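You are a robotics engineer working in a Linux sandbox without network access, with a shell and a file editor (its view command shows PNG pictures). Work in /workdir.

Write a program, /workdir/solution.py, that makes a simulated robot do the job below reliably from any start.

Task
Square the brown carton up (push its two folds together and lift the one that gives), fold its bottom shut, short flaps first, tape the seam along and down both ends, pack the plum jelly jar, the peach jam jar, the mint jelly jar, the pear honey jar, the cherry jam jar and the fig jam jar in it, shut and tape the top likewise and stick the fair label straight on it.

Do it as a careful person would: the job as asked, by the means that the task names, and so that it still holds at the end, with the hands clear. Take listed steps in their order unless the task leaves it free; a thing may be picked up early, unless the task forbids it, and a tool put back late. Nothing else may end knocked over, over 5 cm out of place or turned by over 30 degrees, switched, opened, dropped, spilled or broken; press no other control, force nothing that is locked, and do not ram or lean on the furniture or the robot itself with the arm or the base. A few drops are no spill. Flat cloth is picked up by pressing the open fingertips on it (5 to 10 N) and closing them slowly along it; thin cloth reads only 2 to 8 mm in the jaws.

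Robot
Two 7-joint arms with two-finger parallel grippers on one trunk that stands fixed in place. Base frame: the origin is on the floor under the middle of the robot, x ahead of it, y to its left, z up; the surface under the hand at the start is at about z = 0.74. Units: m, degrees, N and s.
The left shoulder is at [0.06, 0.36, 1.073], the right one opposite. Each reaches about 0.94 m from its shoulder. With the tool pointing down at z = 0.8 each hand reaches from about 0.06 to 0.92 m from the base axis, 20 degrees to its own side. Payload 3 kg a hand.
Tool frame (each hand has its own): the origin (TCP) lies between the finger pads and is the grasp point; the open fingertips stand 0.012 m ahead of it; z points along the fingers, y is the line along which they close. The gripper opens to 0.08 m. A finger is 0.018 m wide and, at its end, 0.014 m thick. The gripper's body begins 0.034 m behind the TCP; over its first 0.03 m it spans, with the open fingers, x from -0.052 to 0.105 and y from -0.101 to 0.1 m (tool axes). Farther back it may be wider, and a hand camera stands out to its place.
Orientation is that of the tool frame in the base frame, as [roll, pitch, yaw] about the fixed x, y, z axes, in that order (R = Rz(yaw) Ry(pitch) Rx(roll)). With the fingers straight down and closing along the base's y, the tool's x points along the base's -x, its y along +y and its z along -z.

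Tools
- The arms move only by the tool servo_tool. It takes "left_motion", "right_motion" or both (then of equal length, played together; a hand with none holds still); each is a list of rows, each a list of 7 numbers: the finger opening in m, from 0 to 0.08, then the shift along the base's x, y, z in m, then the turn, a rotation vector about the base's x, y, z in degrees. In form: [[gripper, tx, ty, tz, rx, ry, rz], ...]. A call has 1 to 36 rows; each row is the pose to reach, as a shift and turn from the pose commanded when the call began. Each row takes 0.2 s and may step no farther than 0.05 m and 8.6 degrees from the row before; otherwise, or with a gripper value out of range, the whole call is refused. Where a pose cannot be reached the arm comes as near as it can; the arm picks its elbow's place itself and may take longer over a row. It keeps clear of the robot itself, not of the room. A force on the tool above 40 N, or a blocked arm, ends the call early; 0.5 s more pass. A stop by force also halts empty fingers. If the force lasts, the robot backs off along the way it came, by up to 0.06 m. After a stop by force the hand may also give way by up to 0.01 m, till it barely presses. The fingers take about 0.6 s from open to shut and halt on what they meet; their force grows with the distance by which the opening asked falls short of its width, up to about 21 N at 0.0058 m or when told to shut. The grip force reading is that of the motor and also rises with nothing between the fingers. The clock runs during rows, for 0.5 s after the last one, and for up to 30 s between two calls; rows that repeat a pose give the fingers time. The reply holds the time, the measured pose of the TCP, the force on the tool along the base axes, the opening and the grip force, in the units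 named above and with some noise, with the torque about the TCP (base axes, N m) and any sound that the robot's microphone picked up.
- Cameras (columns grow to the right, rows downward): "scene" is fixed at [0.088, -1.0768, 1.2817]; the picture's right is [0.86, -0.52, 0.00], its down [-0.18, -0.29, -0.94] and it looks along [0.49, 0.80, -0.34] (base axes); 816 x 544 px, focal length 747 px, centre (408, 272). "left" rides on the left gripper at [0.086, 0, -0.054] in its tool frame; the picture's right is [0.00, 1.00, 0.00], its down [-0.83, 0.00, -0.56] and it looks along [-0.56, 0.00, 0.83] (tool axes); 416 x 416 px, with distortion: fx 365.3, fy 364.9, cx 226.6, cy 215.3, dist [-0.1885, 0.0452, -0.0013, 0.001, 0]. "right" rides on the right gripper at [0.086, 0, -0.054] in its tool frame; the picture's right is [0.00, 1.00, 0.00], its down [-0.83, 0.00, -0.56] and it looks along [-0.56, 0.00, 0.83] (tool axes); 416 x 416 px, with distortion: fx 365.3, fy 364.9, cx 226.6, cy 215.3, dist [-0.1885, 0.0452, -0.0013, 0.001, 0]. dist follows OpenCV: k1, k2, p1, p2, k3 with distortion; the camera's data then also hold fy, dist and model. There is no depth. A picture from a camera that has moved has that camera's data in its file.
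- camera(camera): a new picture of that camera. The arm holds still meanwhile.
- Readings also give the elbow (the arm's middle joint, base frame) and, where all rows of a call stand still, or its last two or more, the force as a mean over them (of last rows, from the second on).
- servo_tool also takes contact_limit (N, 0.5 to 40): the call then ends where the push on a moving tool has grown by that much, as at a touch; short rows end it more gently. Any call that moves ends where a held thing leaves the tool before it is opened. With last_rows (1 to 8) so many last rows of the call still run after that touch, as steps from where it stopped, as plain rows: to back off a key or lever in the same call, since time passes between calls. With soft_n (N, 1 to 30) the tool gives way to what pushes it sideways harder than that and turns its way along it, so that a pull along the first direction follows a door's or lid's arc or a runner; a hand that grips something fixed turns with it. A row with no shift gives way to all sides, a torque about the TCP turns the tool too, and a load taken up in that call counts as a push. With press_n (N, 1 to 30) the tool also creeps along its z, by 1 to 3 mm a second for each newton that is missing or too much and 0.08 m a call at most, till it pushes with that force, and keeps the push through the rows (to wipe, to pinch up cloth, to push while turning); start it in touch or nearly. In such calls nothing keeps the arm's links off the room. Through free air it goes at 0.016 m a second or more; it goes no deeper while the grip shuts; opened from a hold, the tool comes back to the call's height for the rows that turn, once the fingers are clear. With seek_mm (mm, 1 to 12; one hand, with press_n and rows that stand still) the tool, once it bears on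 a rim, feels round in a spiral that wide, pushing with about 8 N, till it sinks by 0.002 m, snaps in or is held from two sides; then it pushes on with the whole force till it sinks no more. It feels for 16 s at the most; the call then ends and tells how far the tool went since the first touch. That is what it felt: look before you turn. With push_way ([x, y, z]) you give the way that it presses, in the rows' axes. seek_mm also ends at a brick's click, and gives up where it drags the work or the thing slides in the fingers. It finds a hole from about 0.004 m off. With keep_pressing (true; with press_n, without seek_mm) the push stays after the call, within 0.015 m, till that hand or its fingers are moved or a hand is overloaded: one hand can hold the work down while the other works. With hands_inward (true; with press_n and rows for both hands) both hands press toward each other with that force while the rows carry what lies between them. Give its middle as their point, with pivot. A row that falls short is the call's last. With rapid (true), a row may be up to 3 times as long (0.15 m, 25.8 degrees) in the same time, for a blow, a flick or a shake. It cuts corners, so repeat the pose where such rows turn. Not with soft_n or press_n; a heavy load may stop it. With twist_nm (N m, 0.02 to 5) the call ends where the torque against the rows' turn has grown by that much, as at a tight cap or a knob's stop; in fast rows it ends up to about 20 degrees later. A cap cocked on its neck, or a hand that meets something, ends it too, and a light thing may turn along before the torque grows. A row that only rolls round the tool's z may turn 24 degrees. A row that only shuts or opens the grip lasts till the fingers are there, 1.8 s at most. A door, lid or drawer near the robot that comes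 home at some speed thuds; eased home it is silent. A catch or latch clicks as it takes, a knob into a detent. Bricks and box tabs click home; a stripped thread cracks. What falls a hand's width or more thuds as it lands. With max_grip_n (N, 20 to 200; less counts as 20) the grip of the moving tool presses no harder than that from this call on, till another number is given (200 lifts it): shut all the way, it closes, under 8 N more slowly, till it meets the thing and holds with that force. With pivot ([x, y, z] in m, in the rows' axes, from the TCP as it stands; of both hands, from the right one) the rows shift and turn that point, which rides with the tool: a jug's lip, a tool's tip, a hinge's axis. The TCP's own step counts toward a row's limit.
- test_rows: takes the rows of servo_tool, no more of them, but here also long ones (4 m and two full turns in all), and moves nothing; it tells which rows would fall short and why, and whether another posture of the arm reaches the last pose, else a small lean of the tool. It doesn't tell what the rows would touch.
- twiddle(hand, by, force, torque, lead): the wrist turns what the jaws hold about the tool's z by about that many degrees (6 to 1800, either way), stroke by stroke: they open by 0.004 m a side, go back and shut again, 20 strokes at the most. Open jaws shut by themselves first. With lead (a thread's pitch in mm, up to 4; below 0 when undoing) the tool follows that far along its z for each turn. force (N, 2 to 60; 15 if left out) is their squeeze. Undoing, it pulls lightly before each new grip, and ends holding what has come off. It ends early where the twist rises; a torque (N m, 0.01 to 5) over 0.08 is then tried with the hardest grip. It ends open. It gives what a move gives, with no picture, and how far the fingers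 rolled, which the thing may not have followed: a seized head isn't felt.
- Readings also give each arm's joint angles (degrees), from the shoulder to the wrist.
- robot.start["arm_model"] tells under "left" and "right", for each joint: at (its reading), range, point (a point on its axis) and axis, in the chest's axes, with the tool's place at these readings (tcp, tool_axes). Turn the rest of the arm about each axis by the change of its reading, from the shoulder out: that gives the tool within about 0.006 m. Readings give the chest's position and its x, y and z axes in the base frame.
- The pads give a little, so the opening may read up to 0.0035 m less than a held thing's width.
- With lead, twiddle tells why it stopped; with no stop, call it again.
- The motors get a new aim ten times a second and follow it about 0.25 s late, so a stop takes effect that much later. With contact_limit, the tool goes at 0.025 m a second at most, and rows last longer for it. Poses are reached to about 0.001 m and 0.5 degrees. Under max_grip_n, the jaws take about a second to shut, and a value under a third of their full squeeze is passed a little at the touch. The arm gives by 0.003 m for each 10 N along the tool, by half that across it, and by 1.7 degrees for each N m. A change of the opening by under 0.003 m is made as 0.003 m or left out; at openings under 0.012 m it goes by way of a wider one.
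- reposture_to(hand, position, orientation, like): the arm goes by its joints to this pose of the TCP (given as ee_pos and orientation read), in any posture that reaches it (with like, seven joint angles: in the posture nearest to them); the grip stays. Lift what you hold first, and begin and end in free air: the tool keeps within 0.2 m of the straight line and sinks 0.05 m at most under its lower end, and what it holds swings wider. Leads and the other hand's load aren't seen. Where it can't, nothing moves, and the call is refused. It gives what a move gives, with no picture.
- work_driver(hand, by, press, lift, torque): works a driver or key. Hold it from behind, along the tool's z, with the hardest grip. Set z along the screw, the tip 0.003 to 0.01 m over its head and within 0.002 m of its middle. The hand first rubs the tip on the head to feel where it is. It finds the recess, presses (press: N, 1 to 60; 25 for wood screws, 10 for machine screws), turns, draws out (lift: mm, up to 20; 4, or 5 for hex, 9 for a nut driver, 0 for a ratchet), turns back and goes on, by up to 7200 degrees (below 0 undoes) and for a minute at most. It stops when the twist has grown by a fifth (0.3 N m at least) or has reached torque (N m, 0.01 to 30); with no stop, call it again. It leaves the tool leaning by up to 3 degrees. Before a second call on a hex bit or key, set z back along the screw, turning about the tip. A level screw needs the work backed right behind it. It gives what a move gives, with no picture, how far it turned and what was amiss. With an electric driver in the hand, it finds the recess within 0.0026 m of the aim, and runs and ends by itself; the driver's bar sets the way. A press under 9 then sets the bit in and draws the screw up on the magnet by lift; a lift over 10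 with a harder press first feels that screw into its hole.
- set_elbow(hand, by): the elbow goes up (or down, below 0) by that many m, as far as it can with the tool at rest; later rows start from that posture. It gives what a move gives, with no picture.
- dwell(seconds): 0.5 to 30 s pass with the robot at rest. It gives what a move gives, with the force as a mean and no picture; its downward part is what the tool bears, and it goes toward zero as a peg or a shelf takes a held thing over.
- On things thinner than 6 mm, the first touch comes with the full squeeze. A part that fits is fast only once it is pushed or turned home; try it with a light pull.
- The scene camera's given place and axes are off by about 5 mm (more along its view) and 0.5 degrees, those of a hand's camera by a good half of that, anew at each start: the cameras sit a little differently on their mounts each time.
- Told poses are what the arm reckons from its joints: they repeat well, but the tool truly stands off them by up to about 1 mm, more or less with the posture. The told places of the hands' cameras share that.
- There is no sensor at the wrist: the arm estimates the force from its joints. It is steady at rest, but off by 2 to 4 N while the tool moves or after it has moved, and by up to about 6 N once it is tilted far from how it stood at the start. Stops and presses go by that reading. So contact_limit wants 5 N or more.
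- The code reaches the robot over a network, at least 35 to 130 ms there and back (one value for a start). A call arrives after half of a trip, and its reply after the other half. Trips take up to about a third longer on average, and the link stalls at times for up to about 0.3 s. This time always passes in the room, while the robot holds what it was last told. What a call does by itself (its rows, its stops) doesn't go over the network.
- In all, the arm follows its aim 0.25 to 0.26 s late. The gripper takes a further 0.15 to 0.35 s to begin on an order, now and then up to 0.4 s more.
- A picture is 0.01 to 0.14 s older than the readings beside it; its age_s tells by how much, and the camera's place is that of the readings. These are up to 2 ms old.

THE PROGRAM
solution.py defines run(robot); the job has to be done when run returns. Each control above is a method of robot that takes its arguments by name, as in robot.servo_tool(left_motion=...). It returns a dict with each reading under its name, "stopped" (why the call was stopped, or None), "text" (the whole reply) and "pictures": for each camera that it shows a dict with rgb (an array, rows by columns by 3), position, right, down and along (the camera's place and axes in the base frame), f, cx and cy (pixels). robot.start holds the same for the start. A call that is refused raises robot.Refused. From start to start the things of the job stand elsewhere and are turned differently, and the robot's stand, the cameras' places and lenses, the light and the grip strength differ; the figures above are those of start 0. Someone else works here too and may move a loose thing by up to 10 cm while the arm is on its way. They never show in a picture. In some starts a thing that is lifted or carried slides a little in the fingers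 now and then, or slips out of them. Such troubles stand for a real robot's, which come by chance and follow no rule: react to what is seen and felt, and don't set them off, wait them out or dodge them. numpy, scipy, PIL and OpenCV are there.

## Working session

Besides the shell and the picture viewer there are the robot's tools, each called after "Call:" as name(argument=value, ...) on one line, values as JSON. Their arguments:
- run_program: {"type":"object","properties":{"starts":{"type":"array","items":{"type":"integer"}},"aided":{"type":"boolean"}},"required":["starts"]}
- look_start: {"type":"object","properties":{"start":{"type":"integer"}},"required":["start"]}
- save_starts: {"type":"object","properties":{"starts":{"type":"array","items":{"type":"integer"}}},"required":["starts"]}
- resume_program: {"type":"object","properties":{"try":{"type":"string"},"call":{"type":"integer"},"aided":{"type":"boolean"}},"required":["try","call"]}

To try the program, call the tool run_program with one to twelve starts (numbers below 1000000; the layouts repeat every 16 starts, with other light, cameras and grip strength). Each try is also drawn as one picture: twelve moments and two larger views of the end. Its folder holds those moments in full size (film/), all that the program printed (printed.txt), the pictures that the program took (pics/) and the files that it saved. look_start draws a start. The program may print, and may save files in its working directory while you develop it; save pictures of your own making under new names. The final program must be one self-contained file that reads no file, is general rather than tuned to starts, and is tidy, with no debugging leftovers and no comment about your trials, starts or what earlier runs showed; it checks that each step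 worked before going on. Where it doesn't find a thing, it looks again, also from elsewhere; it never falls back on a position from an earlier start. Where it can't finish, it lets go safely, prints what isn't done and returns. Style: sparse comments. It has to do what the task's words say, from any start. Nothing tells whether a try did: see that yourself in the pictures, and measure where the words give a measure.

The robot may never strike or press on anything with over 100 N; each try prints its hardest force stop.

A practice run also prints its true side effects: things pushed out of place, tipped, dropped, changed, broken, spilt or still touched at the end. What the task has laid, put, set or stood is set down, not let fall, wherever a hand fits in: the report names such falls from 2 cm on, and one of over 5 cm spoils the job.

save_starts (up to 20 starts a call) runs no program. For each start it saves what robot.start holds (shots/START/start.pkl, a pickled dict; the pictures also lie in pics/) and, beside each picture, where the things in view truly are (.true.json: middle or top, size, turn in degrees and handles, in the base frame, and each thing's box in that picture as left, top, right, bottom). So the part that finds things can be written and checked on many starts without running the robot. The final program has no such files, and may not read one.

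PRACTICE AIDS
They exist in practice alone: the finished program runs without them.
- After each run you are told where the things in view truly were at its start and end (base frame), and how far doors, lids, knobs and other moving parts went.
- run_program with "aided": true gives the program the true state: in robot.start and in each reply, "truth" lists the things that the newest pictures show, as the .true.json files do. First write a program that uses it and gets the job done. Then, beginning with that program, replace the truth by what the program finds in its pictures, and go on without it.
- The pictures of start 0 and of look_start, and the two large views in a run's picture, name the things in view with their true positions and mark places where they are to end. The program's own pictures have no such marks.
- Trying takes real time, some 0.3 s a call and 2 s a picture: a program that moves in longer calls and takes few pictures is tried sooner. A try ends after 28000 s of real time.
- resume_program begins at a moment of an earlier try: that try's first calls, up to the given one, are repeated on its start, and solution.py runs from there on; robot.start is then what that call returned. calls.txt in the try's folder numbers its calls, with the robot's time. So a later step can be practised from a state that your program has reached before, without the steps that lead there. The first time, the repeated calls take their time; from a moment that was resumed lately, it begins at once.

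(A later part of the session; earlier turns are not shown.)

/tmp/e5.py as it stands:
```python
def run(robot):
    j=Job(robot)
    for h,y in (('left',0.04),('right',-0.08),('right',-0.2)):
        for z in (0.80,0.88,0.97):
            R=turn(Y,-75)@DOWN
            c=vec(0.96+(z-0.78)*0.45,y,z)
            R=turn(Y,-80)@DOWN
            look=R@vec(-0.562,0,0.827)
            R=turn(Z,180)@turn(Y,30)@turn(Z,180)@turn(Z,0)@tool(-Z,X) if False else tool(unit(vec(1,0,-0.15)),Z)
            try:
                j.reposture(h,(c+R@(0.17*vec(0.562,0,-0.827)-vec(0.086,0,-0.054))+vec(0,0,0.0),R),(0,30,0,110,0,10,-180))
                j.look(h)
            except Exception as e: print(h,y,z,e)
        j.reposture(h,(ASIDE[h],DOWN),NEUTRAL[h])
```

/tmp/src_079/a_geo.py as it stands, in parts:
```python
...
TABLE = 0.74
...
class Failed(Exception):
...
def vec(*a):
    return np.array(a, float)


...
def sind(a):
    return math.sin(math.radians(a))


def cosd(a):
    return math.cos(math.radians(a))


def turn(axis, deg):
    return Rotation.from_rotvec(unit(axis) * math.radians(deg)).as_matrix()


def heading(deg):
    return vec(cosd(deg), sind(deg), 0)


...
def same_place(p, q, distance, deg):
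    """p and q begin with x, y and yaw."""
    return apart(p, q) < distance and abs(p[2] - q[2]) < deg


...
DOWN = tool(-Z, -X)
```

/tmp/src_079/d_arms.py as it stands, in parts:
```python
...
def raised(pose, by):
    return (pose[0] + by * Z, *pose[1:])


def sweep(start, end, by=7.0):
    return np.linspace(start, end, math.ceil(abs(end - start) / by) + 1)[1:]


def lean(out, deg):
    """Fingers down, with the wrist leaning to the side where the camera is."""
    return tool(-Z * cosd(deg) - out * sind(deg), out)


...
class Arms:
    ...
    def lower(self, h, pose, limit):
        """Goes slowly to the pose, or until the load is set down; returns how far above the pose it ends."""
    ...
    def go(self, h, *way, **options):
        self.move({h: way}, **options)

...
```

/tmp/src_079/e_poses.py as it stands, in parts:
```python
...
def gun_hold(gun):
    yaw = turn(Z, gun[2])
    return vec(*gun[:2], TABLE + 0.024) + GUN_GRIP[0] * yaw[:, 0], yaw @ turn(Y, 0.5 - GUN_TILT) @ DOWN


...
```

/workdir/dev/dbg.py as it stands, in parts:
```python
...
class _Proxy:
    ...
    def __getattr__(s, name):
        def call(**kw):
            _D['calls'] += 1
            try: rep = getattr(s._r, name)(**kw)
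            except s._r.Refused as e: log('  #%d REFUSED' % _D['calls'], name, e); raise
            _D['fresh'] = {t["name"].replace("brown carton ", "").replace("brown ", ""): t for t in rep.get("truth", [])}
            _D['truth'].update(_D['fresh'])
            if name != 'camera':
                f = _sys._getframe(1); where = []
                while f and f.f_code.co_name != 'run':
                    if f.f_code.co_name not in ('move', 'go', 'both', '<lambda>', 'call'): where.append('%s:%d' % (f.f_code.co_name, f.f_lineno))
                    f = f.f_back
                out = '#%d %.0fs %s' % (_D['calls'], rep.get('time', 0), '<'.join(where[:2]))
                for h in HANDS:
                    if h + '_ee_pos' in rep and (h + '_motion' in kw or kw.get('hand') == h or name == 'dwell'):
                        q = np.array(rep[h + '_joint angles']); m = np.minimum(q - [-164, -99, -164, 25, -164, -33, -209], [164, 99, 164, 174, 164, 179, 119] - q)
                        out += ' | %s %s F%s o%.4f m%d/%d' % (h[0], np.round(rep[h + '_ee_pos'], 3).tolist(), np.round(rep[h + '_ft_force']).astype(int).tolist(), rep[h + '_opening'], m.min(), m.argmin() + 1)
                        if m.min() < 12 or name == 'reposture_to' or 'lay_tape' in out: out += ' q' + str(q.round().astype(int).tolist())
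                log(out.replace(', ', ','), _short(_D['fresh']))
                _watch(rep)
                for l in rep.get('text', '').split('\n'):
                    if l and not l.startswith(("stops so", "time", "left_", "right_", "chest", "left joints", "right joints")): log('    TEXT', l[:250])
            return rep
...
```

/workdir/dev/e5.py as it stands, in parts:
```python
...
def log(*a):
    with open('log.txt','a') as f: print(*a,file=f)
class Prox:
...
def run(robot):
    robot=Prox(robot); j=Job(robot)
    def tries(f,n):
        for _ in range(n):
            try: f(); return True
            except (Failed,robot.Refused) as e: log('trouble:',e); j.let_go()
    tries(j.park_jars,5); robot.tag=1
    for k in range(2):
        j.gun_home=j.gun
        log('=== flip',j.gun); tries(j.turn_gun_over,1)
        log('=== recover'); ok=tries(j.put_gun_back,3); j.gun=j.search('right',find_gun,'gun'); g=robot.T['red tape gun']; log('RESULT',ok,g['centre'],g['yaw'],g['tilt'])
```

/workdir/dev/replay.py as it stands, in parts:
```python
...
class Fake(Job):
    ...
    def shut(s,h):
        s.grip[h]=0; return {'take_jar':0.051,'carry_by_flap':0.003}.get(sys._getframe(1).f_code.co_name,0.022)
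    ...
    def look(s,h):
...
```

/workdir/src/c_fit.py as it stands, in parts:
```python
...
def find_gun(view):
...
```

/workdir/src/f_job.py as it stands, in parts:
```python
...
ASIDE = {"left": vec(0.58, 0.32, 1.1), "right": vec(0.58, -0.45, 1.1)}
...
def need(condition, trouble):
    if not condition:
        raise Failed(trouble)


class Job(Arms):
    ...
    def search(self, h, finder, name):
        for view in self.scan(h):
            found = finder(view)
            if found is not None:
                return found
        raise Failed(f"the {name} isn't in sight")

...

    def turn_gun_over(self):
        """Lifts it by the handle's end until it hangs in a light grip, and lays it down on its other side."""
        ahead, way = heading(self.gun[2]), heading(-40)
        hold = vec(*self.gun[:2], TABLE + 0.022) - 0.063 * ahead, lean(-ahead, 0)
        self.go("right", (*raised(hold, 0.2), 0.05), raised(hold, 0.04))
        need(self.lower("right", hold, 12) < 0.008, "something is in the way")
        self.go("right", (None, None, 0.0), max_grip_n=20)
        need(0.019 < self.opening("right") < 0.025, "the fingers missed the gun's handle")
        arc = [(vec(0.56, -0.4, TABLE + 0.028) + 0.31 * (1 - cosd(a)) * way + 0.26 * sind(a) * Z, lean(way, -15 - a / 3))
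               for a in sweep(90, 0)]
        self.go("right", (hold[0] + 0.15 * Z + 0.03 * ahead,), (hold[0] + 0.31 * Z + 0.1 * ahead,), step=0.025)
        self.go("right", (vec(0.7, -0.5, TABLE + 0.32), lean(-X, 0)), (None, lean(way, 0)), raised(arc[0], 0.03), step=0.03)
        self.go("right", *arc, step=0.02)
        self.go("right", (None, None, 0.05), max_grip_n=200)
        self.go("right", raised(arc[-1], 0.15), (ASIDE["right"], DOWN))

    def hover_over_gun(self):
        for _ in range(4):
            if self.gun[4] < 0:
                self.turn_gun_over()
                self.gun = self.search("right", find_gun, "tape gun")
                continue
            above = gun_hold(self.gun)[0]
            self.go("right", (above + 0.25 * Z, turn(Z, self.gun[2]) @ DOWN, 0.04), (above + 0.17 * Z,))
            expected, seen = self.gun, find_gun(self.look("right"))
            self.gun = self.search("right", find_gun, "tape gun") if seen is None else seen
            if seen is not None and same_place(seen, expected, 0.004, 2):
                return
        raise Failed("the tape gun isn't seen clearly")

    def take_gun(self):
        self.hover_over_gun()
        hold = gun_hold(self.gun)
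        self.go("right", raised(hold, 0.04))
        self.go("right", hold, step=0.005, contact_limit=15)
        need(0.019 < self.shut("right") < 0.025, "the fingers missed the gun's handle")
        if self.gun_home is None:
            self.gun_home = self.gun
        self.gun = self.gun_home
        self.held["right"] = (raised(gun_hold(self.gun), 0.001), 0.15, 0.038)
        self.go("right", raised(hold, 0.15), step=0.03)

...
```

```bash
cd /workdir && sed -n 80,140p dev/dbg.py; cat dev/hooks.py; cat dev/mkexp.py; cat dev/brief.py
```

```text
_KEEP = ('aim', 'grip', 'gain', 'mount', 'held', 'lying', 'standing', 'gun', 'gun_home', 'label', 'spots', 'peeled', 'nipped')
def run(robot):
    robot = _Proxy(robot); job = _D['job'] = Job(robot)
    if RESUME:
        st = _pickle.loads(_b64.b64decode(RESUME)); _D['calls'] = st.pop('calls')
        for k, v in st.items(): setattr(job, k, v)
    for number, (name, step, tries) in list(enumerate(STEPS + (('end', None, 0),)))[FIRST:LAST + 2]:
        if number > FIRST:
            job.wait(0.5)
            _pickle.dump(dict({k: getattr(job, k) for k in _KEEP if hasattr(job, k)}, calls=_D['calls']), open('state%02d.pkl' % number, 'wb'))
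        log('=== STEP %d %s, after call %d, real %.0f s' % (number, name, _D['calls'], _time.time() - _D['t0']))
        if number > LAST or step is None: break
        for attempt in range(min(tries, TRIES)):
            try:
                step(job); break
            except (Failed, robot.Refused) as trouble:
                log('!!! TROUBLE in %s: %s' % (name, trouble)); print('trouble %d: %s' % (number, str(trouble)[:100]))
                job.let_go()
                if attempt == min(tries, TRIES) - 1: return
        if number in HOOKS: HOOKS[number](job)
HOOKS = {}
def _drag(job):
    box=Box(job.standing,True); T=_D['truth']
    def st():
        job.go('right',looking_at(box.at(0,LABEL_N,0),180,0.3)); job.look('right'); return np.r_[T['fair label']['centre'],T['fair label']['yaw'],T['carton']['centre'],T['carton']['yaw']]
    a=st(); p=box.at(0.0,LABEL_N,BOARD/2+0.012); R=turn(Z,box.yaw)@DOWN
    job.go('right',(p+0.03*Z,R,0.0),(p+0.005*Z,)); job.go('right',(p-0.002*Z,),step=0.002); f=job.force('right')
    job.go('right',(p-0.002*Z+0.015*box.l,),step=0.002); f2=job.force('right'); job.go('right',(p+0.05*Z+0.015*box.l,R,0.08))
    log('DRAG',f,f2,(st()-a).round(3))
HOOKS[12]=_drag
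"""mkexp.py file : src + experiment run()"""
import sys,glob
src=''.join(open(f).read() for f in sorted(glob.glob('/workdir/src/[a-z]_*.py')))
open('/workdir/solution.py','w').write(src+'\n'+open(sys.argv[1]).read())
"""brief.py RUN... : troubles, sounds and the last lines of dev logs"""
import sys,re,glob
for pat in sys.argv[1:]:
  for d in sorted(glob.glob('/workdir/runs/'+pat+'*')):
    L=open(d+'/log.txt').read().split('\n'); print('##',d.split('/')[-1],[l for l in L if l.startswith('===')][-1][4:])
    for i,l in enumerate(L):
        if l.startswith('!!!') or 'thud' in l or 'REFUSED' in l or 'leant' in l or 'SLID' in l or 'MOVED' in l:
            j=max(k for k in range(i) if L[k].startswith('#')); print('  ',re.sub(r' [a-z]{2,3}:-?\d+','',L[j])[:170]); print('     ',l[:200])
```

```bash
cd /workdir && sed -n 1,60p dev/replay.py; ls runs/079_start150 | head -20
```

```text
"""python dev/replay.py SRC 'r,g,b[,blur,noise]' RUN... : replays the pictures of trouble-free runs under another exposure"""
import sys, json, glob, os
os.environ['OMP_NUM_THREADS']=os.environ['OPENBLAS_NUM_THREADS']='1'
from PIL import Image
for f in sorted(glob.glob(sys.argv[1]+'/[a-z]_*.py')): exec(compile(open(f).read(),f,'exec'))
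cv2.setNumThreads(1)
np.set_printoptions(precision=3,suppress=True,linewidth=200)
def pic(path):
    c=json.load(open(path.replace('.png','.json'))); c['rgb']=np.array(Image.open(path).convert('RGB')); return c
class Rob:
    class Refused(Exception): pass
    start={h+k:v for h in HANDS for k,v in (('_ee_pos',[0.6,0.3*SIDE[h],1.05]),('_orientation',[180,0,180]),('_opening',0.08))}
class Off(Exception): pass
class Fake(Job):
    def move(s,ways,step=0.045,deg=8,**o):
        for h,p in s.trace(ways,1,180).items(): s.aim[h],s.grip[h]=p[-1][:2],p[-1][2]
        s.heard='rip snap'
    def pose(s,h): return s.aim[h] if hasattr(s,'aim') else Job.pose(s,h)
    def force(s,h): return np.zeros(3)
    def opening(s,h): return 0.022
    def shut(s,h):
        s.grip[h]=0; return {'take_jar':0.051,'carry_by_flap':0.003}.get(sys._getframe(1).f_code.co_name,0.022)
    def wait(s,t): pass
    def reposture(s,h,pose,like): s.aim[h]=pose[:2]
    def look(s,h):
        eye=s.aim[h][0]+s.aim[h][1]@vec(0.086,0,-0.054); fs=s.files[h]
        for k in range(s.at[h],min(s.at[h]+3,len(fs))):
            if np.linalg.norm(np.array(json.load(open(fs[k][:-3]+'json'))['position'])-eye)<0.02: break
        else: raise Off('%s camera, after %s, in %s'%(h,fs[s.at[h]-1][-13:],sys._getframe(1).f_code.co_name))
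        s.at[h]=k+1; p=pic(fs[k]); s.last=fs[k]
        if CEIL:
            if h not in s.g0:
                rgb=p['rgb'].astype(float); s.g0[h]=TABLE_COLOUR/np.median(rgb[(rgb[...,1]>1.08*rgb[...,0])&(rgb[...,1]>rgb[...,2])],0)
            im=p['rgb']*s.g0[h]*255/CEIL[:3]
            if len(CEIL)>3: im=cv2.GaussianBlur(im.clip(0,255),(0,0),CEIL[3])+np.random.default_rng(k).normal(0,CEIL[4],im.shape)
            p['rgb']=im.clip(0,255).round().astype(np.uint8)
        v=View(p,s.gain[h],s.mount[h]); s.gain[h]=v.gain; return v
_bf=best_fit; REC=[]
def best_fit(views,shape,guesses,spread,least,feature=warmth):
    fits=[fit_outline(views,shape,g,spread,feature) for g in guesses]
    n,share,_=max(fits,key=lambda fit:fit[1]+0.06*(fit is fits[0]),default=(None,0,None))
    if share>=least: REC.append((share-least,JOB.last[-13:-4],n))
    return n if share>=least else None
def one(args):
    global CEIL,JOB
    run_,CEIL=args; REC.clear(); j=JOB=Fake(Rob); j.g0={}
    j.files={h:sorted(glob.glob('runs/%s/pics/*_%s.png'%(run_,h)))[1:] for h in HANDS}; j.at=dict.fromkeys(HANDS,0); res='ok'
    for n,(name,step,_) in enumerate(STEPS):
        try: step(j)
        except (Failed,Off) as e: res='step %d %s: %s'%(n,type(e).__name__,e); break
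    return res,list(REC),j.mount
if __name__=='__main__':
    from multiprocessing import Pool
    ceils=[[float(x) for x in c.split(',')] for c in sys.argv[2].split('/')]
    jobs=[(r,c) for r in sys.argv[3:] for c in [None]+ceils]
    with Pool(int(os.environ.get('N',4))) as P:
        for (r,c),(res,rec,m) in zip(jobs,P.imap(one,jobs)):
            if c is None: base={(k,len(n)):n for _,k,n in rec}; m0=m
            d=[(np.abs(n-base[k,len(n)])[:2].max()*1000,abs(n-base[k,len(n)])[2],k) for _,k,n in rec if (k,len(n)) in base]
            print(r,c,res,'| margin',[(round(float(a),2),k) for a,k,_ in sorted(rec,key=lambda t:t[0])[:2]],'| dev %.1f mm %s, %.1f deg'%(max(d)[0],max(d)[2],max(x[1] for x in d)) if d else '',flush=True)
calls.txt
film
film.png
fit002.jpg
fit004.jpg
fit100.jpg
fit108.jpg
fit120.jpg
fit131.jpg
fit135.jpg
fit139.jpg
fit150.jpg
fit154.jpg
fit163.jpg
fit167.jpg
fit178.jpg
fit186.jpg
fit190.jpg
fit198.jpg
fit232.jpg
```

```bash
cd /workdir && cat runs/075_start133/printed.txt | cut -c1-200 | head; ls runs/075_start133 runs/063_start25; grep -h "MOVED" runs/06[3-9]_*/log.txt runs/079*/log.txt | cut -c1-140 | head -70
```

```text
Trouble in making room round the carton: the fingers missed a jar
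Trouble in making room round the carton: left hand out of reach, approached as far as the arm can: row 3 (row 3: the arm is stretched; short by 0.022 m and 0.0 degrees)
Trouble in making room round the carton: left hand out of reach, approached as far as the arm can: row 3 (row 3: the arm is stretched; short by 0.022 m and 0.0 degrees)
Trouble in making room round the carton: left hand out of reach, approached as far as the arm can: row 3 (row 3: the arm is stretched; short by 0.022 m and 0.0 degrees)
Trouble in making room round the carton: left hand out of reach, approached as far as the arm can: row 3 (row 3: the arm is stretched; short by 0.022 m and 0.0 degrees)
Trouble in making room round the carton: left hand out of reach, approached as far as the arm can: row 2 (row 2: the arm is stretched; short by 0.003 m and 0.0 degrees)
Trouble in making room round the carton: left hand out of reach, approached as far as the arm can: row 2 (row 2: the arm is stretched; short by 0.003 m and 0.0 degrees)
Trouble in making room round the carton: left hand out of reach, approached as far as the arm can: row 3 (row 3: the arm is stretched; short by 0.022 m and 0.0 degrees)
Trouble in making room round the carton: left hand out of reach, approached as far as the arm can: row 3 (row 3: the arm is stretched; short by 0.022 m and 0.0 degrees)
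Trouble in making room round the carton: left hand out of reach, approached as far as the arm can: row 2 (row 2: the arm is stretched; short by 0.005 m and 0.0 degrees)
runs/063_start25:
calls.txt
film.png
fit006.jpg
fit008.jpg
fit051.jpg
fit053.jpg
fit072.jpg
fit074.jpg
fit093.jpg
fit095.jpg
fit114.jpg
fit116.jpg
fit135.jpg
fit137.jpg
fit156.jpg
fit158.jpg
fit177.jpg
fit179.jpg
fit198.jpg
fit200.jpg
fit219.jpg
fit221.jpg
fit240.jpg
fit242.jpg
fit261.jpg
fit263.jpg
log.txt
printed.txt
solution.py

runs/075_start133:
calls.txt
film
film.png
pics
printed.txt
solution.py
    MOVED peach jam jar [0.769 0.168 0.772] -> [0.813 0.196 0.773] -33.0 0
    MOVED peach jam jar [0.813 0.196 0.773] -> [0.827 0.205 0.772] -31.0 0
    MOVED red tape gun [ 0.533 -0.411  1.118] -> [ 0.837 -0.549  0.77 ] -17.0 1
    MOVED red tape gun [ 0.749 -0.523  0.769] -> [ 0.735 -0.552  0.769] -3.0 0
    MOVED red tape gun [ 0.735 -0.552  0.769] -> [ 0.742 -0.556  0.769] -2.0 1
    MOVED red tape gun [ 0.532 -0.411  1.121] -> [ 0.816 -0.546  0.77 ] -16.0 2
    MOVED plum jelly jar [0.672 0.185 0.772] -> [0.748 0.233 0.772] -41.0 0
    MOVED pear honey jar [ 0.746 -0.721  0.773] -> [ 0.786 -0.758  0.772] -154.0 0
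    MOVED red tape gun [ 0.839 -0.505  0.919] -> [ 0.85  -0.478  0.769] 14.0 0
    MOVED fig jam jar [ 0.595 -0.719  0.773] -> [ 0.622 -0.644  0.772] -144.0 0
    MOVED mint jelly jar [0.852 0.143 0.772] -> [0.794 0.13  0.773] -73.0 0
    MOVED mint jelly jar [0.794 0.13  0.773] -> [0.773 0.125 0.772] -73.0 0
    MOVED plum jelly jar [0.63  0.163 0.772] -> [0.599 0.118 0.772] -51.0 0
    MOVED peach jam jar [0.764 0.143 0.772] -> [0.818 0.127 0.772] -51.0 0
    MOVED peach jam jar [0.818 0.127 0.772] -> [0.824 0.125 0.772] -51.0 0
    MOVED peach jam jar [0.769 0.168 0.772] -> [0.783 0.159 0.772] -33.0 0
    MOVED peach jam jar [0.783 0.159 0.772] -> [0.812 0.142 0.772] -33.0 0
    MOVED peach jam jar [0.731 0.166 0.772] -> [0.756 0.117 0.772] -29.0 0
    MOVED plum jelly jar [0.648 0.154 0.773] -> [0.654 0.167 0.772] -38.0 0
    MOVED peach jam jar [0.764 0.15  0.772] -> [0.718 0.148 0.772] -51.0 0
    MOVED peach jam jar [0.718 0.148 0.772] -> [0.688 0.146 0.772] -51.0 0
    MOVED pear honey jar [ 0.631 -0.362  0.772] -> [ 0.633 -0.418  0.773] -117.0 0
    MOVED pear honey jar [ 0.633 -0.418  0.773] -> [ 0.635 -0.446  0.772] -118.0 0
    MOVED pear honey jar [ 0.609 -0.306  0.772] -> [ 0.615 -0.362  0.773] -128.0 0
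    MOVED pear honey jar [ 0.615 -0.362  0.773] -> [ 0.617 -0.374  0.772] -128.0 0
    MOVED mint jelly jar [0.859 0.127 0.772] -> [0.788 0.133 0.773] -93.0 0
    MOVED mint jelly jar [0.788 0.133 0.773] -> [0.764 0.135 0.772] -95.0 0
    MOVED plum jelly jar [0.649 0.133 0.772] -> [0.677 0.184 0.773] -67.0 0
    MOVED plum jelly jar [0.677 0.184 0.773] -> [0.69  0.206 0.772] -74.0 0
    MOVED peach jam jar [0.766 0.141 0.773] -> [0.822 0.1   0.769] -118.0 85
    MOVED mint jelly jar [0.853 0.153 0.772] -> [0.911 0.151 0.773] -94.0 0
    MOVED fig jam jar [ 0.876 -0.304  0.772] -> [ 0.939 -0.361  0.772] -98.0 0
    MOVED red tape gun [ 0.749 -0.523  0.919] -> [ 0.717 -0.375  0.767] 57.0 176
    MOVED red tape gun [ 0.717 -0.375  0.767] -> [ 0.701 -0.371  0.767] 55.0 176
    MOVED red tape gun [ 0.701 -0.371  0.767] -> [ 0.686 -0.366  0.767] 53.0 175
    MOVED red tape gun [ 0.686 -0.366  0.767] -> [ 0.671 -0.361  0.768] 51.0 174
    MOVED red tape gun [ 0.671 -0.361  0.768] -> [ 0.662 -0.358  0.767] 48.0 175
    MOVED peach jam jar [0.766 0.143 0.772] -> [0.719 0.162 0.772] -54.0 0
    MOVED cherry jam jar [ 0.75  -0.342  0.773] -> [ 0.754 -0.33   0.772] -92.0 0
    MOVED red tape gun [ 0.831 -0.499  0.918] -> [ 0.807 -0.419  0.769] -30.0 0
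```

```bash
cd /workdir && python - <<'E'
import re
p='src/f_job.py'; s=open(p).read()
a=s.index("    def turn_gun_over(self):"); b=s.index("    def take_gun(self):")
s=s[:a]+'''    def turn_gun_over(self):
        """Lifts it by the handle's end until it hangs, and lays it down on its other side."""
        ahead, way, site = heading(self.gun[2]), heading(-40), vec(0.56, -0.4, TABLE + 0.028)
        hold = vec(*self.gun[:2], TABLE + 0.022) - 0.063 * ahead, lean(-ahead, 0)
        self.go("right", (*raised(hold, 0.2), 0.05), raised(hold, 0.04))
        need(self.lower("right", hold, 12) < 0.008, "something is in the way")
        need(0.019 < self.shut("right") < 0.025, "the fingers missed the gun's handle")
        arc = [(site + 0.31 * (1 - cosd(a)) * way + 0.26 * sind(a) * Z, lean(way, -15 - a / 3)) for a in sweep(90, 0)]
        self.go("right", (hold[0] + 0.15 * Z + 0.03 * ahead,), (hold[0] + 0.31 * Z + 0.1 * ahead,), step=0.025)
        self.go("right", (vec(0.7, -0.5, TABLE + 0.32), lean(-X, 0)), (None, lean(way, 0)), raised(arc[0], 0.03), step=0.03)
        self.go("right", *arc, step=0.02)
        self.go("right", (None, None, 0.05))
        self.go("right", raised(arc[-1], 0.15), (ASIDE["right"], DOWN))
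        self.gun = self.search("right", find_gun, "tape gun")

    def hover_over_gun(self):
        for _ in range(5):
            above = gun_hold(self.gun)[0]
            self.go("right", (above + 0.25 * Z, turn(Z, self.gun[2]) @ DOWN, 0.04), (above + 0.17 * Z,))
            expected, seen = self.gun, find_gun(self.look("right"))
            self.gun = self.search("right", find_gun, "tape gun") if seen is None else seen
            if self.gun[4] < 0:
                self.turn_gun_over()
            elif seen is not None and same_place(seen, expected, 0.004, 2):
                return
        raise Failed("the tape gun isn't seen clearly")

'''+s[b:]
open(p,'w').write(s)
e=open('dev/e5.py').read()
e=e.replace("""    for k in range(2):
        j.gun_home=j.gun
        log('=== flip',j.gun); tries(j.turn_gun_over,1)
        log('=== recover'); ok=tries(j.put_gun_back,3);""","""    home=j.gun
    for k in range(2):
        j.gun_home=home
        def flip():
            j.gun=j.search('right',find_gun,'gun')
            if j.gun[4]>0: j.turn_gun_over()
        log('=== flip',j.gun); tries(flip,4); j.gun=home
        log('=== recover'); ok=tries(j.put_gun_back,5);""")
open('dev/e5.py','w').write(e)
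d=open('dev/dbg.py').read()
d=d.replace("' | %s %s F%s o%.4f m%d/%d' % (h[0], np.round(rep[h + '_ee_pos'], 3).tolist(), np.round(rep[h + '_ft_force']).astype(int).tolist(), rep[h + '_opening'],","' | %s %s F%s o%.4f g%.0f m%d/%d' % (h[0], np.round(rep[h + '_ee_pos'], 3).tolist(), np.round(rep[h + '_ft_force']).astype(int).tolist(), rep[h + '_opening'], rep[h + '_finger_force'],")
open('dev/dbg.py','w').write(d)
E
rm dev/hooks.py; tail -12 dev/e5.py; python dev/mkexp.py dev/e5.py
```

```text
        for _ in range(n):
            try: f(); return True
            except (Failed,robot.Refused) as e: log('trouble:',e); j.let_go()
    tries(j.park_jars,5); robot.tag=1
    home=j.gun
    for k in range(2):
        j.gun_home=home
        def flip():
            j.gun=j.search('right',find_gun,'gun')
            if j.gun[4]>0: j.turn_gun_over()
        log('=== flip',j.gun); tries(flip,4); j.gun=home
        log('=== recover'); ok=tries(j.put_gun_back,5); j.gun=j.search('right',find_gun,'gun'); g=robot.T['red tape gun']; log('RESULT',ok,g['centre'],g['yaw'],g['tilt'])
```

Call:
run_program(starts=[1,3,5,22], aided=true)

```text
start 1: the program ran to its end; ended at 313 s after 174 calls; force stops 0; side effects: none; picture: runs/087_start1/film.png
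truly, at the start (base frame, m): brown carton middle [0.713, -0.047, 0.742], turned -100.0 degrees; plum jelly jar middle [0.63, 0.163, 0.772], turned -56.0 degrees; brown carton inside top [0.674, -0.041, 0.816], turned -100.0 degrees; peach jam jar middle [0.731, 0.166, 0.772], turned -32.0 degrees; mint jelly jar middle [0.911, 0.106, 0.772], turned -48.0 degrees; pear honey jar middle [0.666, -0.329, 0.772], turned -147.0 degrees; cherry jam jar middle [0.75, -0.342, 0.772], turned -90.0 degrees; fig jam jar middle [0.853, -0.341, 0.772], turned -105.0 degrees; fair label middle [0.645, 0.315, 0.815], turned -107.0 degrees; brown carton right bottom flap middle [0.605, -0.209, 0.744], turned to -0.0 degrees (shut 90.0, open 0.0); brown carton back bottom flap middle [0.607, -0.176, 0.751], turned to 0.0 degrees (shut 90.0, open 0.0); brown carton back wall middle [0.688, -0.19, 0.751], turned to 178.0 degrees (shut 90.0, open 0.0); label feeder middle [0.677, 0.305, 0.777], turned -107.0 degrees; brown carton back top flap middle [0.769, -0.204, 0.751], turned to 0.0 degrees (shut 90.0, open 0.0); brown carton front bottom flap middle [0.631, -0.033, 0.742], turned to 0.0 degrees (shut 90.0, open 0.0); red tape gun middle [0.831, -0.499, 0.769], turned -15.0 degrees
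truly, at the end (base frame, m): brown carton middle [0.713, -0.047, 0.742], turned -100.0 degrees; plum jelly jar middle [0.76, 0.521, 0.772], turned -36.0 degrees; brown carton inside top [0.674, -0.041, 0.816], turned -100.0 degrees; peach jam jar middle [0.679, 0.52, 0.772], turned -16.0 degrees; mint jelly jar middle [0.601, 0.52, 0.772], turned -31.0 degrees; pear honey jar middle [0.743, -0.72, 0.772], turned -142.0 degrees; cherry jam jar middle [0.667, -0.719, 0.772], turned -92.0 degrees; fig jam jar middle [0.592, -0.72, 0.772], turned -106.0 degrees; fair label middle [0.645, 0.315, 0.815], turned -107.0 degrees; label feeder middle [0.677, 0.305, 0.777], turned -107.0 degrees; brown carton right bottom flap middle [0.605, -0.209, 0.744], turned to -0.0 degrees (shut 90.0, open 0.0); brown carton right wall middle [0.682, -0.223, 0.744], turned to 2.0 degrees (shut 90.0, open 0.0); brown carton back bottom flap middle [0.607, -0.176, 0.751], turned to 0.0 degrees (shut 90.0, open 0.0); brown carton back wall middle [0.688, -0.19, 0.751], turned to 178.0 degrees (shut 90.0, open 0.0)
truly, parts that move: brown carton right bottom flap turns from 90 (shut) to 0 (open) degrees: -0 at the start, -0 to -0 on the way, -0 at the end; brown carton back bottom flap turns from 90 (shut) to 0 (open) degrees: 0 at the start, 0 to 0 on the way, 0 at the end; brown carton back wall turns from 90 (shut) to 0 (open) degrees: 178 at the start, 178 to 178 on the way, 178 at the end; brown carton back top flap turns from 90 (shut) to 0 (open) degrees: 0 at the start, 0 to 0 on the way, 0 at the end; brown carton front bottom flap turns from 90 (shut) to 0 (open) degrees: 0 at the start, 0 to 0 on the way, 0 at the end; brown carton left bottom flap turns from 90 (shut) to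 0 (open) degrees: 0 at the start, 0 to 0 on the way, 0 at the end; brown carton right wall turns from 90 (shut) to 0 (open) degrees: 2 at the start, 2 to 2 on the way, 2 at the end; brown carton left wall turns from 90 (shut) to 0 (open) degrees: 2 at the start, 2 to 2 on the way, 2 at the end

start 3: the program ran to its end; ended at 334 s after 177 calls; force stops 1, the hardest at 40 N; side effects: none; picture: runs/087_start3/film.png
truly, at the start (base frame, m): brown carton middle [0.739, -0.021, 0.742], turned -103.0 degrees; plum jelly jar middle [0.649, 0.18, 0.772], turned -40.0 degrees; brown carton inside top [0.701, -0.012, 0.816], turned -103.0 degrees; peach jam jar middle [0.764, 0.143, 0.772], turned -53.0 degrees; mint jelly jar middle [0.873, 0.166, 0.772], turned -63.0 degrees; pear honey jar middle [0.631, -0.362, 0.772], turned -118.0 degrees; cherry jam jar middle [0.754, -0.315, 0.772], turned -97.0 degrees; fig jam jar middle [0.876, -0.304, 0.772], turned -99.0 degrees; fair label middle [0.773, 0.3, 0.815], turned -62.0 degrees; brown carton right bottom flap middle [0.622, -0.176, 0.744], turned to -0.0 degrees (shut 90.0, open 0.0); brown carton back bottom flap middle [0.626, -0.143, 0.751], turned to 0.0 degrees (shut 90.0, open 0.0); brown carton right wall middle [0.699, -0.194, 0.744], turned to 2.0 degrees (shut 90.0, open 0.0); brown carton back wall middle [0.706, -0.162, 0.751], turned to 178.0 degrees (shut 90.0, open 0.0); brown carton left bottom flap middle [0.67, 0.028, 0.748], turned to 0.0 degrees (shut 90.0, open 0.0); brown carton front bottom flap middle [0.659, -0.002, 0.742], turned to 0.0 degrees (shut 90.0, open 0.0); brown carton back top flap middle [0.787, -0.181, 0.751], turned to 0.0 degrees (shut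 90.0, open 0.0)
truly, at the end (base frame, m): brown carton middle [0.739, -0.021, 0.742], turned -103.0 degrees; plum jelly jar middle [0.762, 0.521, 0.772], turned -23.0 degrees; brown carton inside top [0.701, -0.012, 0.816], turned -103.0 degrees; peach jam jar middle [0.68, 0.521, 0.772], turned -35.0 degrees; mint jelly jar middle [0.6, 0.521, 0.772], turned -49.0 degrees; pear honey jar middle [0.747, -0.72, 0.772], turned -118.0 degrees; cherry jam jar middle [0.672, -0.721, 0.772], turned -101.0 degrees; fig jam jar middle [0.596, -0.72, 0.772], turned -103.0 degrees; fair label middle [0.773, 0.3, 0.815], turned -62.0 degrees; label feeder middle [0.802, 0.315, 0.777], turned -62.0 degrees
truly, parts that move: brown carton right bottom flap turns from 90 (shut) to 0 (open) degrees: -0 at the start, -0 to -0 on the way, -0 at the end; brown carton back bottom flap turns from 90 (shut) to 0 (open) degrees: 0 at the start, 0 to 0 on the way, 0 at the end; brown carton right wall turns from 90 (shut) to 0 (open) degrees: 2 at the start, 2 to 2 on the way, 2 at the end; brown carton back wall turns from 90 (shut) to 0 (open) degrees: 178 at the start, 178 to 178 on the way, 178 at the end; brown carton left bottom flap turns from 90 (shut) to 0 (open) degrees: 0 at the start, 0 to 0 on the way, 0 at the end; brown carton front bottom flap turns from 90 (shut) to 0 (open) degrees: 0 at the start, 0 to 0 on the way, 0 at the end; brown carton back top flap turns from 90 (shut) to 0 (open) degrees: 0 at the start, 0 to 0 on the way, 0 at the end; brown carton left wall turns from 90 (shut) to 0 (open) degrees: 2 at the start, 2 to 2 on the way, 2 at the end

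start 5: the program ran to its end; ended at 294 s after 152 calls; force stops 0; side effects: none; picture: runs/087_start5/film.png
truly, at the start (base frame, m): brown carton middle [0.68, -0.084, 0.742], turned -64.0 degrees; plum jelly jar middle [0.613, 0.165, 0.772], turned -62.0 degrees; brown carton inside top [0.645, -0.101, 0.816], turned -64.0 degrees; peach jam jar middle [0.698, 0.151, 0.772], turned -18.0 degrees; mint jelly jar middle [0.903, 0.121, 0.772], turned -97.0 degrees; pear honey jar middle [0.609, -0.306, 0.772], turned -130.0 degrees; cherry jam jar middle [0.739, -0.365, 0.772], turned -91.0 degrees; fig jam jar middle [0.857, -0.365, 0.772], turned -139.0 degrees; fair label middle [0.878, 0.289, 0.815], turned -111.0 degrees; brown carton left top flap middle [0.737, -0.02, 0.748], turned to 0.0 degrees (shut 90.0, open 0.0); brown carton left wall middle [0.666, -0.054, 0.748], turned to 2.0 degrees (shut 90.0, open 0.0); brown carton front bottom flap middle [0.606, -0.119, 0.742], turned to 0.0 degrees (shut 90.0, open 0.0); brown carton left bottom flap middle [0.595, -0.088, 0.748], turned to 0.0 degrees (shut 90.0, open 0.0); brown carton back bottom flap middle [0.669, -0.25, 0.751], turned to 0.0 degrees (shut 90.0, open 0.0); brown carton front top flap middle [0.755, -0.048, 0.742], turned to 0.0 degrees (shut 90.0, open 0.0); label feeder middle [0.909, 0.277, 0.777], turned -111.0 degrees
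truly, at the end (base frame, m): brown carton middle [0.68, -0.084, 0.742], turned -64.0 degrees; plum jelly jar middle [0.756, 0.52, 0.772], turned -42.0 degrees; brown carton inside top [0.645, -0.101, 0.816], turned -64.0 degrees; peach jam jar middle [0.676, 0.52, 0.772], turned 1.0 degrees; mint jelly jar middle [0.598, 0.52, 0.772], turned -81.0 degrees; pear honey jar middle [0.743, -0.721, 0.772], turned -135.0 degrees; cherry jam jar middle [0.668, -0.72, 0.772], turned -91.0 degrees; fig jam jar middle [0.591, -0.72, 0.772], turned -139.0 degrees; label feeder middle [0.909, 0.277, 0.777], turned -111.0 degrees; brown carton back bottom flap middle [0.669, -0.25, 0.751], turned to 0.0 degrees (shut 90.0, open 0.0)
truly, parts that move: brown carton left top flap turns from 90 (shut) to 0 (open) degrees: 0 at the start, 0 to 0 on the way, 0 at the end; brown carton left wall turns from 90 (shut) to 0 (open) degrees: 2 at the start, 2 to 2 on the way, 2 at the end; brown carton front bottom flap turns from 90 (shut) to 0 (open) degrees: 0 at the start, 0 to 0 on the way, 0 at the end; brown carton left bottom flap turns from 90 (shut) to 0 (open) degrees: 0 at the start, 0 to 0 on the way, 0 at the end; brown carton back bottom flap turns from 90 (shut) to 0 (open) degrees: 0 at the start, 0 to 0 on the way, 0 at the end; brown carton front top flap turns from 90 (shut) to 0 (open) degrees: 0 at the start, 0 to 0 on the way, 0 at the end; brown carton back wall turns from 90 (shut) to 0 (open) degrees: 178 at the start, 178 to 178 on the way, 178 at the end; brown carton back top flap turns from 90 (shut) to 0 (open) degrees: 0 at the start, 0 to 0 on the way, 0 at the end

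start 22: the program ran to its end; ended at 304 s after 158 calls; force stops 1, the hardest at 40 N; side effects: none; picture: runs/087_start22/film.png
truly, at the start (base frame, m): brown carton middle [0.735, -0.015, 0.742], turned -110.0 degrees; plum jelly jar middle [0.659, 0.165, 0.772], turned -35.0 degrees; brown carton inside top [0.698, -0.001, 0.816], turned -110.0 degrees; peach jam jar middle [0.758, 0.156, 0.772], turned -46.0 degrees; mint jelly jar middle [0.859, 0.127, 0.772], turned -89.0 degrees; pear honey jar middle [0.667, -0.365, 0.772], turned -140.0 degrees; cherry jam jar middle [0.748, -0.321, 0.772], turned -87.0 degrees; fig jam jar middle [0.861, -0.343, 0.772], turned -101.0 degrees; fair label middle [0.795, 0.289, 0.815], turned -72.0 degrees; brown carton right bottom flap middle [0.6, -0.154, 0.744], turned to -0.0 degrees (shut 90.0, open 0.0); brown carton back bottom flap middle [0.608, -0.122, 0.751], turned to 0.0 degrees (shut 90.0, open 0.0); brown carton right wall middle [0.674, -0.181, 0.744], turned to 2.0 degrees (shut 90.0, open 0.0); brown carton back wall middle [0.685, -0.151, 0.751], turned to 178.0 degrees (shut 90.0, open 0.0); label feeder middle [0.827, 0.3, 0.777], turned -72.0 degrees; brown carton left bottom flap middle [0.673, 0.043, 0.748], turned to 0.0 degrees (shut 90.0, open 0.0); brown carton front bottom flap middle [0.658, 0.014, 0.742], turned to 0.0 degrees (shut 90.0, open 0.0)
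truly, at the end (base frame, m): brown carton middle [0.735, -0.015, 0.742], turned -110.0 degrees; brown carton inside top [0.698, -0.001, 0.816], turned -110.0 degrees; mint jelly jar middle [0.599, 0.521, 0.772], turned -73.0 degrees; pear honey jar middle [0.74, -0.721, 0.772], turned -139.0 degrees; cherry jam jar middle [0.664, -0.721, 0.772], turned -90.0 degrees; fig jam jar middle [0.587, -0.72, 0.772], turned -103.0 degrees; fair label middle [0.795, 0.289, 0.815], turned -72.0 degrees; label feeder middle [0.827, 0.3, 0.777], turned -72.0 degrees
truly, parts that move: brown carton right bottom flap turns from 90 (shut) to 0 (open) degrees: -0 at the start, -0 to -0 on the way, -0 at the end; brown carton back bottom flap turns from 90 (shut) to 0 (open) degrees: 0 at the start, 0 to 0 on the way, 0 at the end; brown carton right wall turns from 90 (shut) to 0 (open) degrees: 2 at the start, 2 to 2 on the way, 2 at the end; brown carton back wall turns from 90 (shut) to 0 (open) degrees: 178 at the start, 178 to 178 on the way, 178 at the end; brown carton left bottom flap turns from 90 (shut) to 0 (open) degrees: 0 at the start, 0 to 0 on the way, 0 at the end; brown carton front bottom flap turns from 90 (shut) to 0 (open) degrees: 0 at the start, 0 to 0 on the way, 0 at the end; brown carton right top flap turns from 90 (shut) to 0 (open) degrees: -0 at the start, -0 to -0 on the way, -0 at the end; brown carton back top flap turns from 90 (shut) to 0 (open) degrees: 0 at the start, 0 to 0 on the way, 0 at the end
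```

```bash
cd /workdir && for s in 1 3 5 22; do echo "## $s"; grep -E "===|trouble|RESULT|heard|stopped" runs/087_start$s/log.txt | cut -c1-190; grep -oE " 0\.022[0-9]* [0-9.]+" runs/087_start$s/log.txt | awk '{print $2}' | sort -n | sed -n '1p;$p' | tr '\n' ' '; echo; done
```

```text
## 1
trouble: a jar isn't where it was
=== flip [  0.763  -0.501 -14.965   0.054   1.   ]
=== recover
RESULT True [0.832, -0.5, 0.769] -15.0 0
=== flip [  0.764  -0.501 -15.49    0.054   1.   ]
=== recover
RESULT True [0.831, -0.501, 0.769] -15.0 0
40.2 41.6 
## 3
=== flip [ 0.747 -0.51  -9.657  0.054  1.   ]
=== recover
RESULT True [0.82, -0.505, 0.769] -10.0 0
=== flip [ 0.745 -0.509 -9.859  0.054  1.   ]
=== recover
  #147 [ 0.78  -0.516  0.787] [-0.  1.  1.] 0.0218 30.8 m17/1 ([0.824, -0.505, 0.769], -10.0, 0) stopped in row 3 (right hand): the force on the tool changed by as much as was asked; the com
trouble: something is in the way
  #151 [ 0.779 -0.515  0.787] [ 0. -0. -1.] 0.0218 31.6 m17/1 ([0.823, -0.504, 0.769], -10.0, 0) stopped in row 3 (right hand): the force on the tool changed by as much as was asked; the com
  #154 [ 0.779 -0.516  0.787] [-3. -1.  0.] 0.0218 30.9 m17/1 ([0.823, -0.504, 0.769], -9.0, 0) stopped in row 3 (right hand): the force on the tool changed by as much as was asked; the comm
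  #156 [ 0.778 -0.516  0.787] [-1. -1.  1.] 0.0218 30.6 m17/1 ([0.822, -0.504, 0.769], -10.0, 1) stopped in row 5 (right hand): the force on the tool passed its limit at 40 N (the readings a
  #157 [ 0.778 -0.516  0.787] [ 0. -0. -0.] 0.0218 31.1 m17/1 ([0.822, -0.504, 0.769], -10.0, 0) stopped in row 3 (right hand): the force on the tool changed by as much as was asked; the com
RESULT True [0.821, -0.506, 0.769] -10.0 0
30.4 31.7 
## 5
=== flip [ 0.768 -0.507 -2.243  0.054  1.   ]
=== recover
RESULT True [0.836, -0.492, 0.769] -2.0 0
=== flip [ 0.77  -0.505 -2.359  0.054  1.   ]
=== recover
RESULT True [0.835, -0.493, 0.769] -2.0 0
22.2 23.7 
## 22
=== flip [ 0.758 -0.527 -4.123  0.054  1.   ]
=== recover
RESULT True [0.824, -0.515, 0.769] -4.0 0
=== flip [ 0.759 -0.531 -4.636  0.054  1.   ]
  #121 [ 0.56  -0.4    0.773] [-1.  1. -1.] 0.022 26.9 m41/4 ([0.652, -0.5, 0.768], -40.0, 176) stopped in row 26 (right hand): the force on the tool passed its limit at 40 N (the readings a
trouble: stopped in row 26 (right hand): the force on the tool passed its limit at 40 N (the readings are from after the stop); the commanded pose is now the measured one
=== recover
RESULT True [0.824, -0.516, 0.769] -4.0 0
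26.9 28.5 
```

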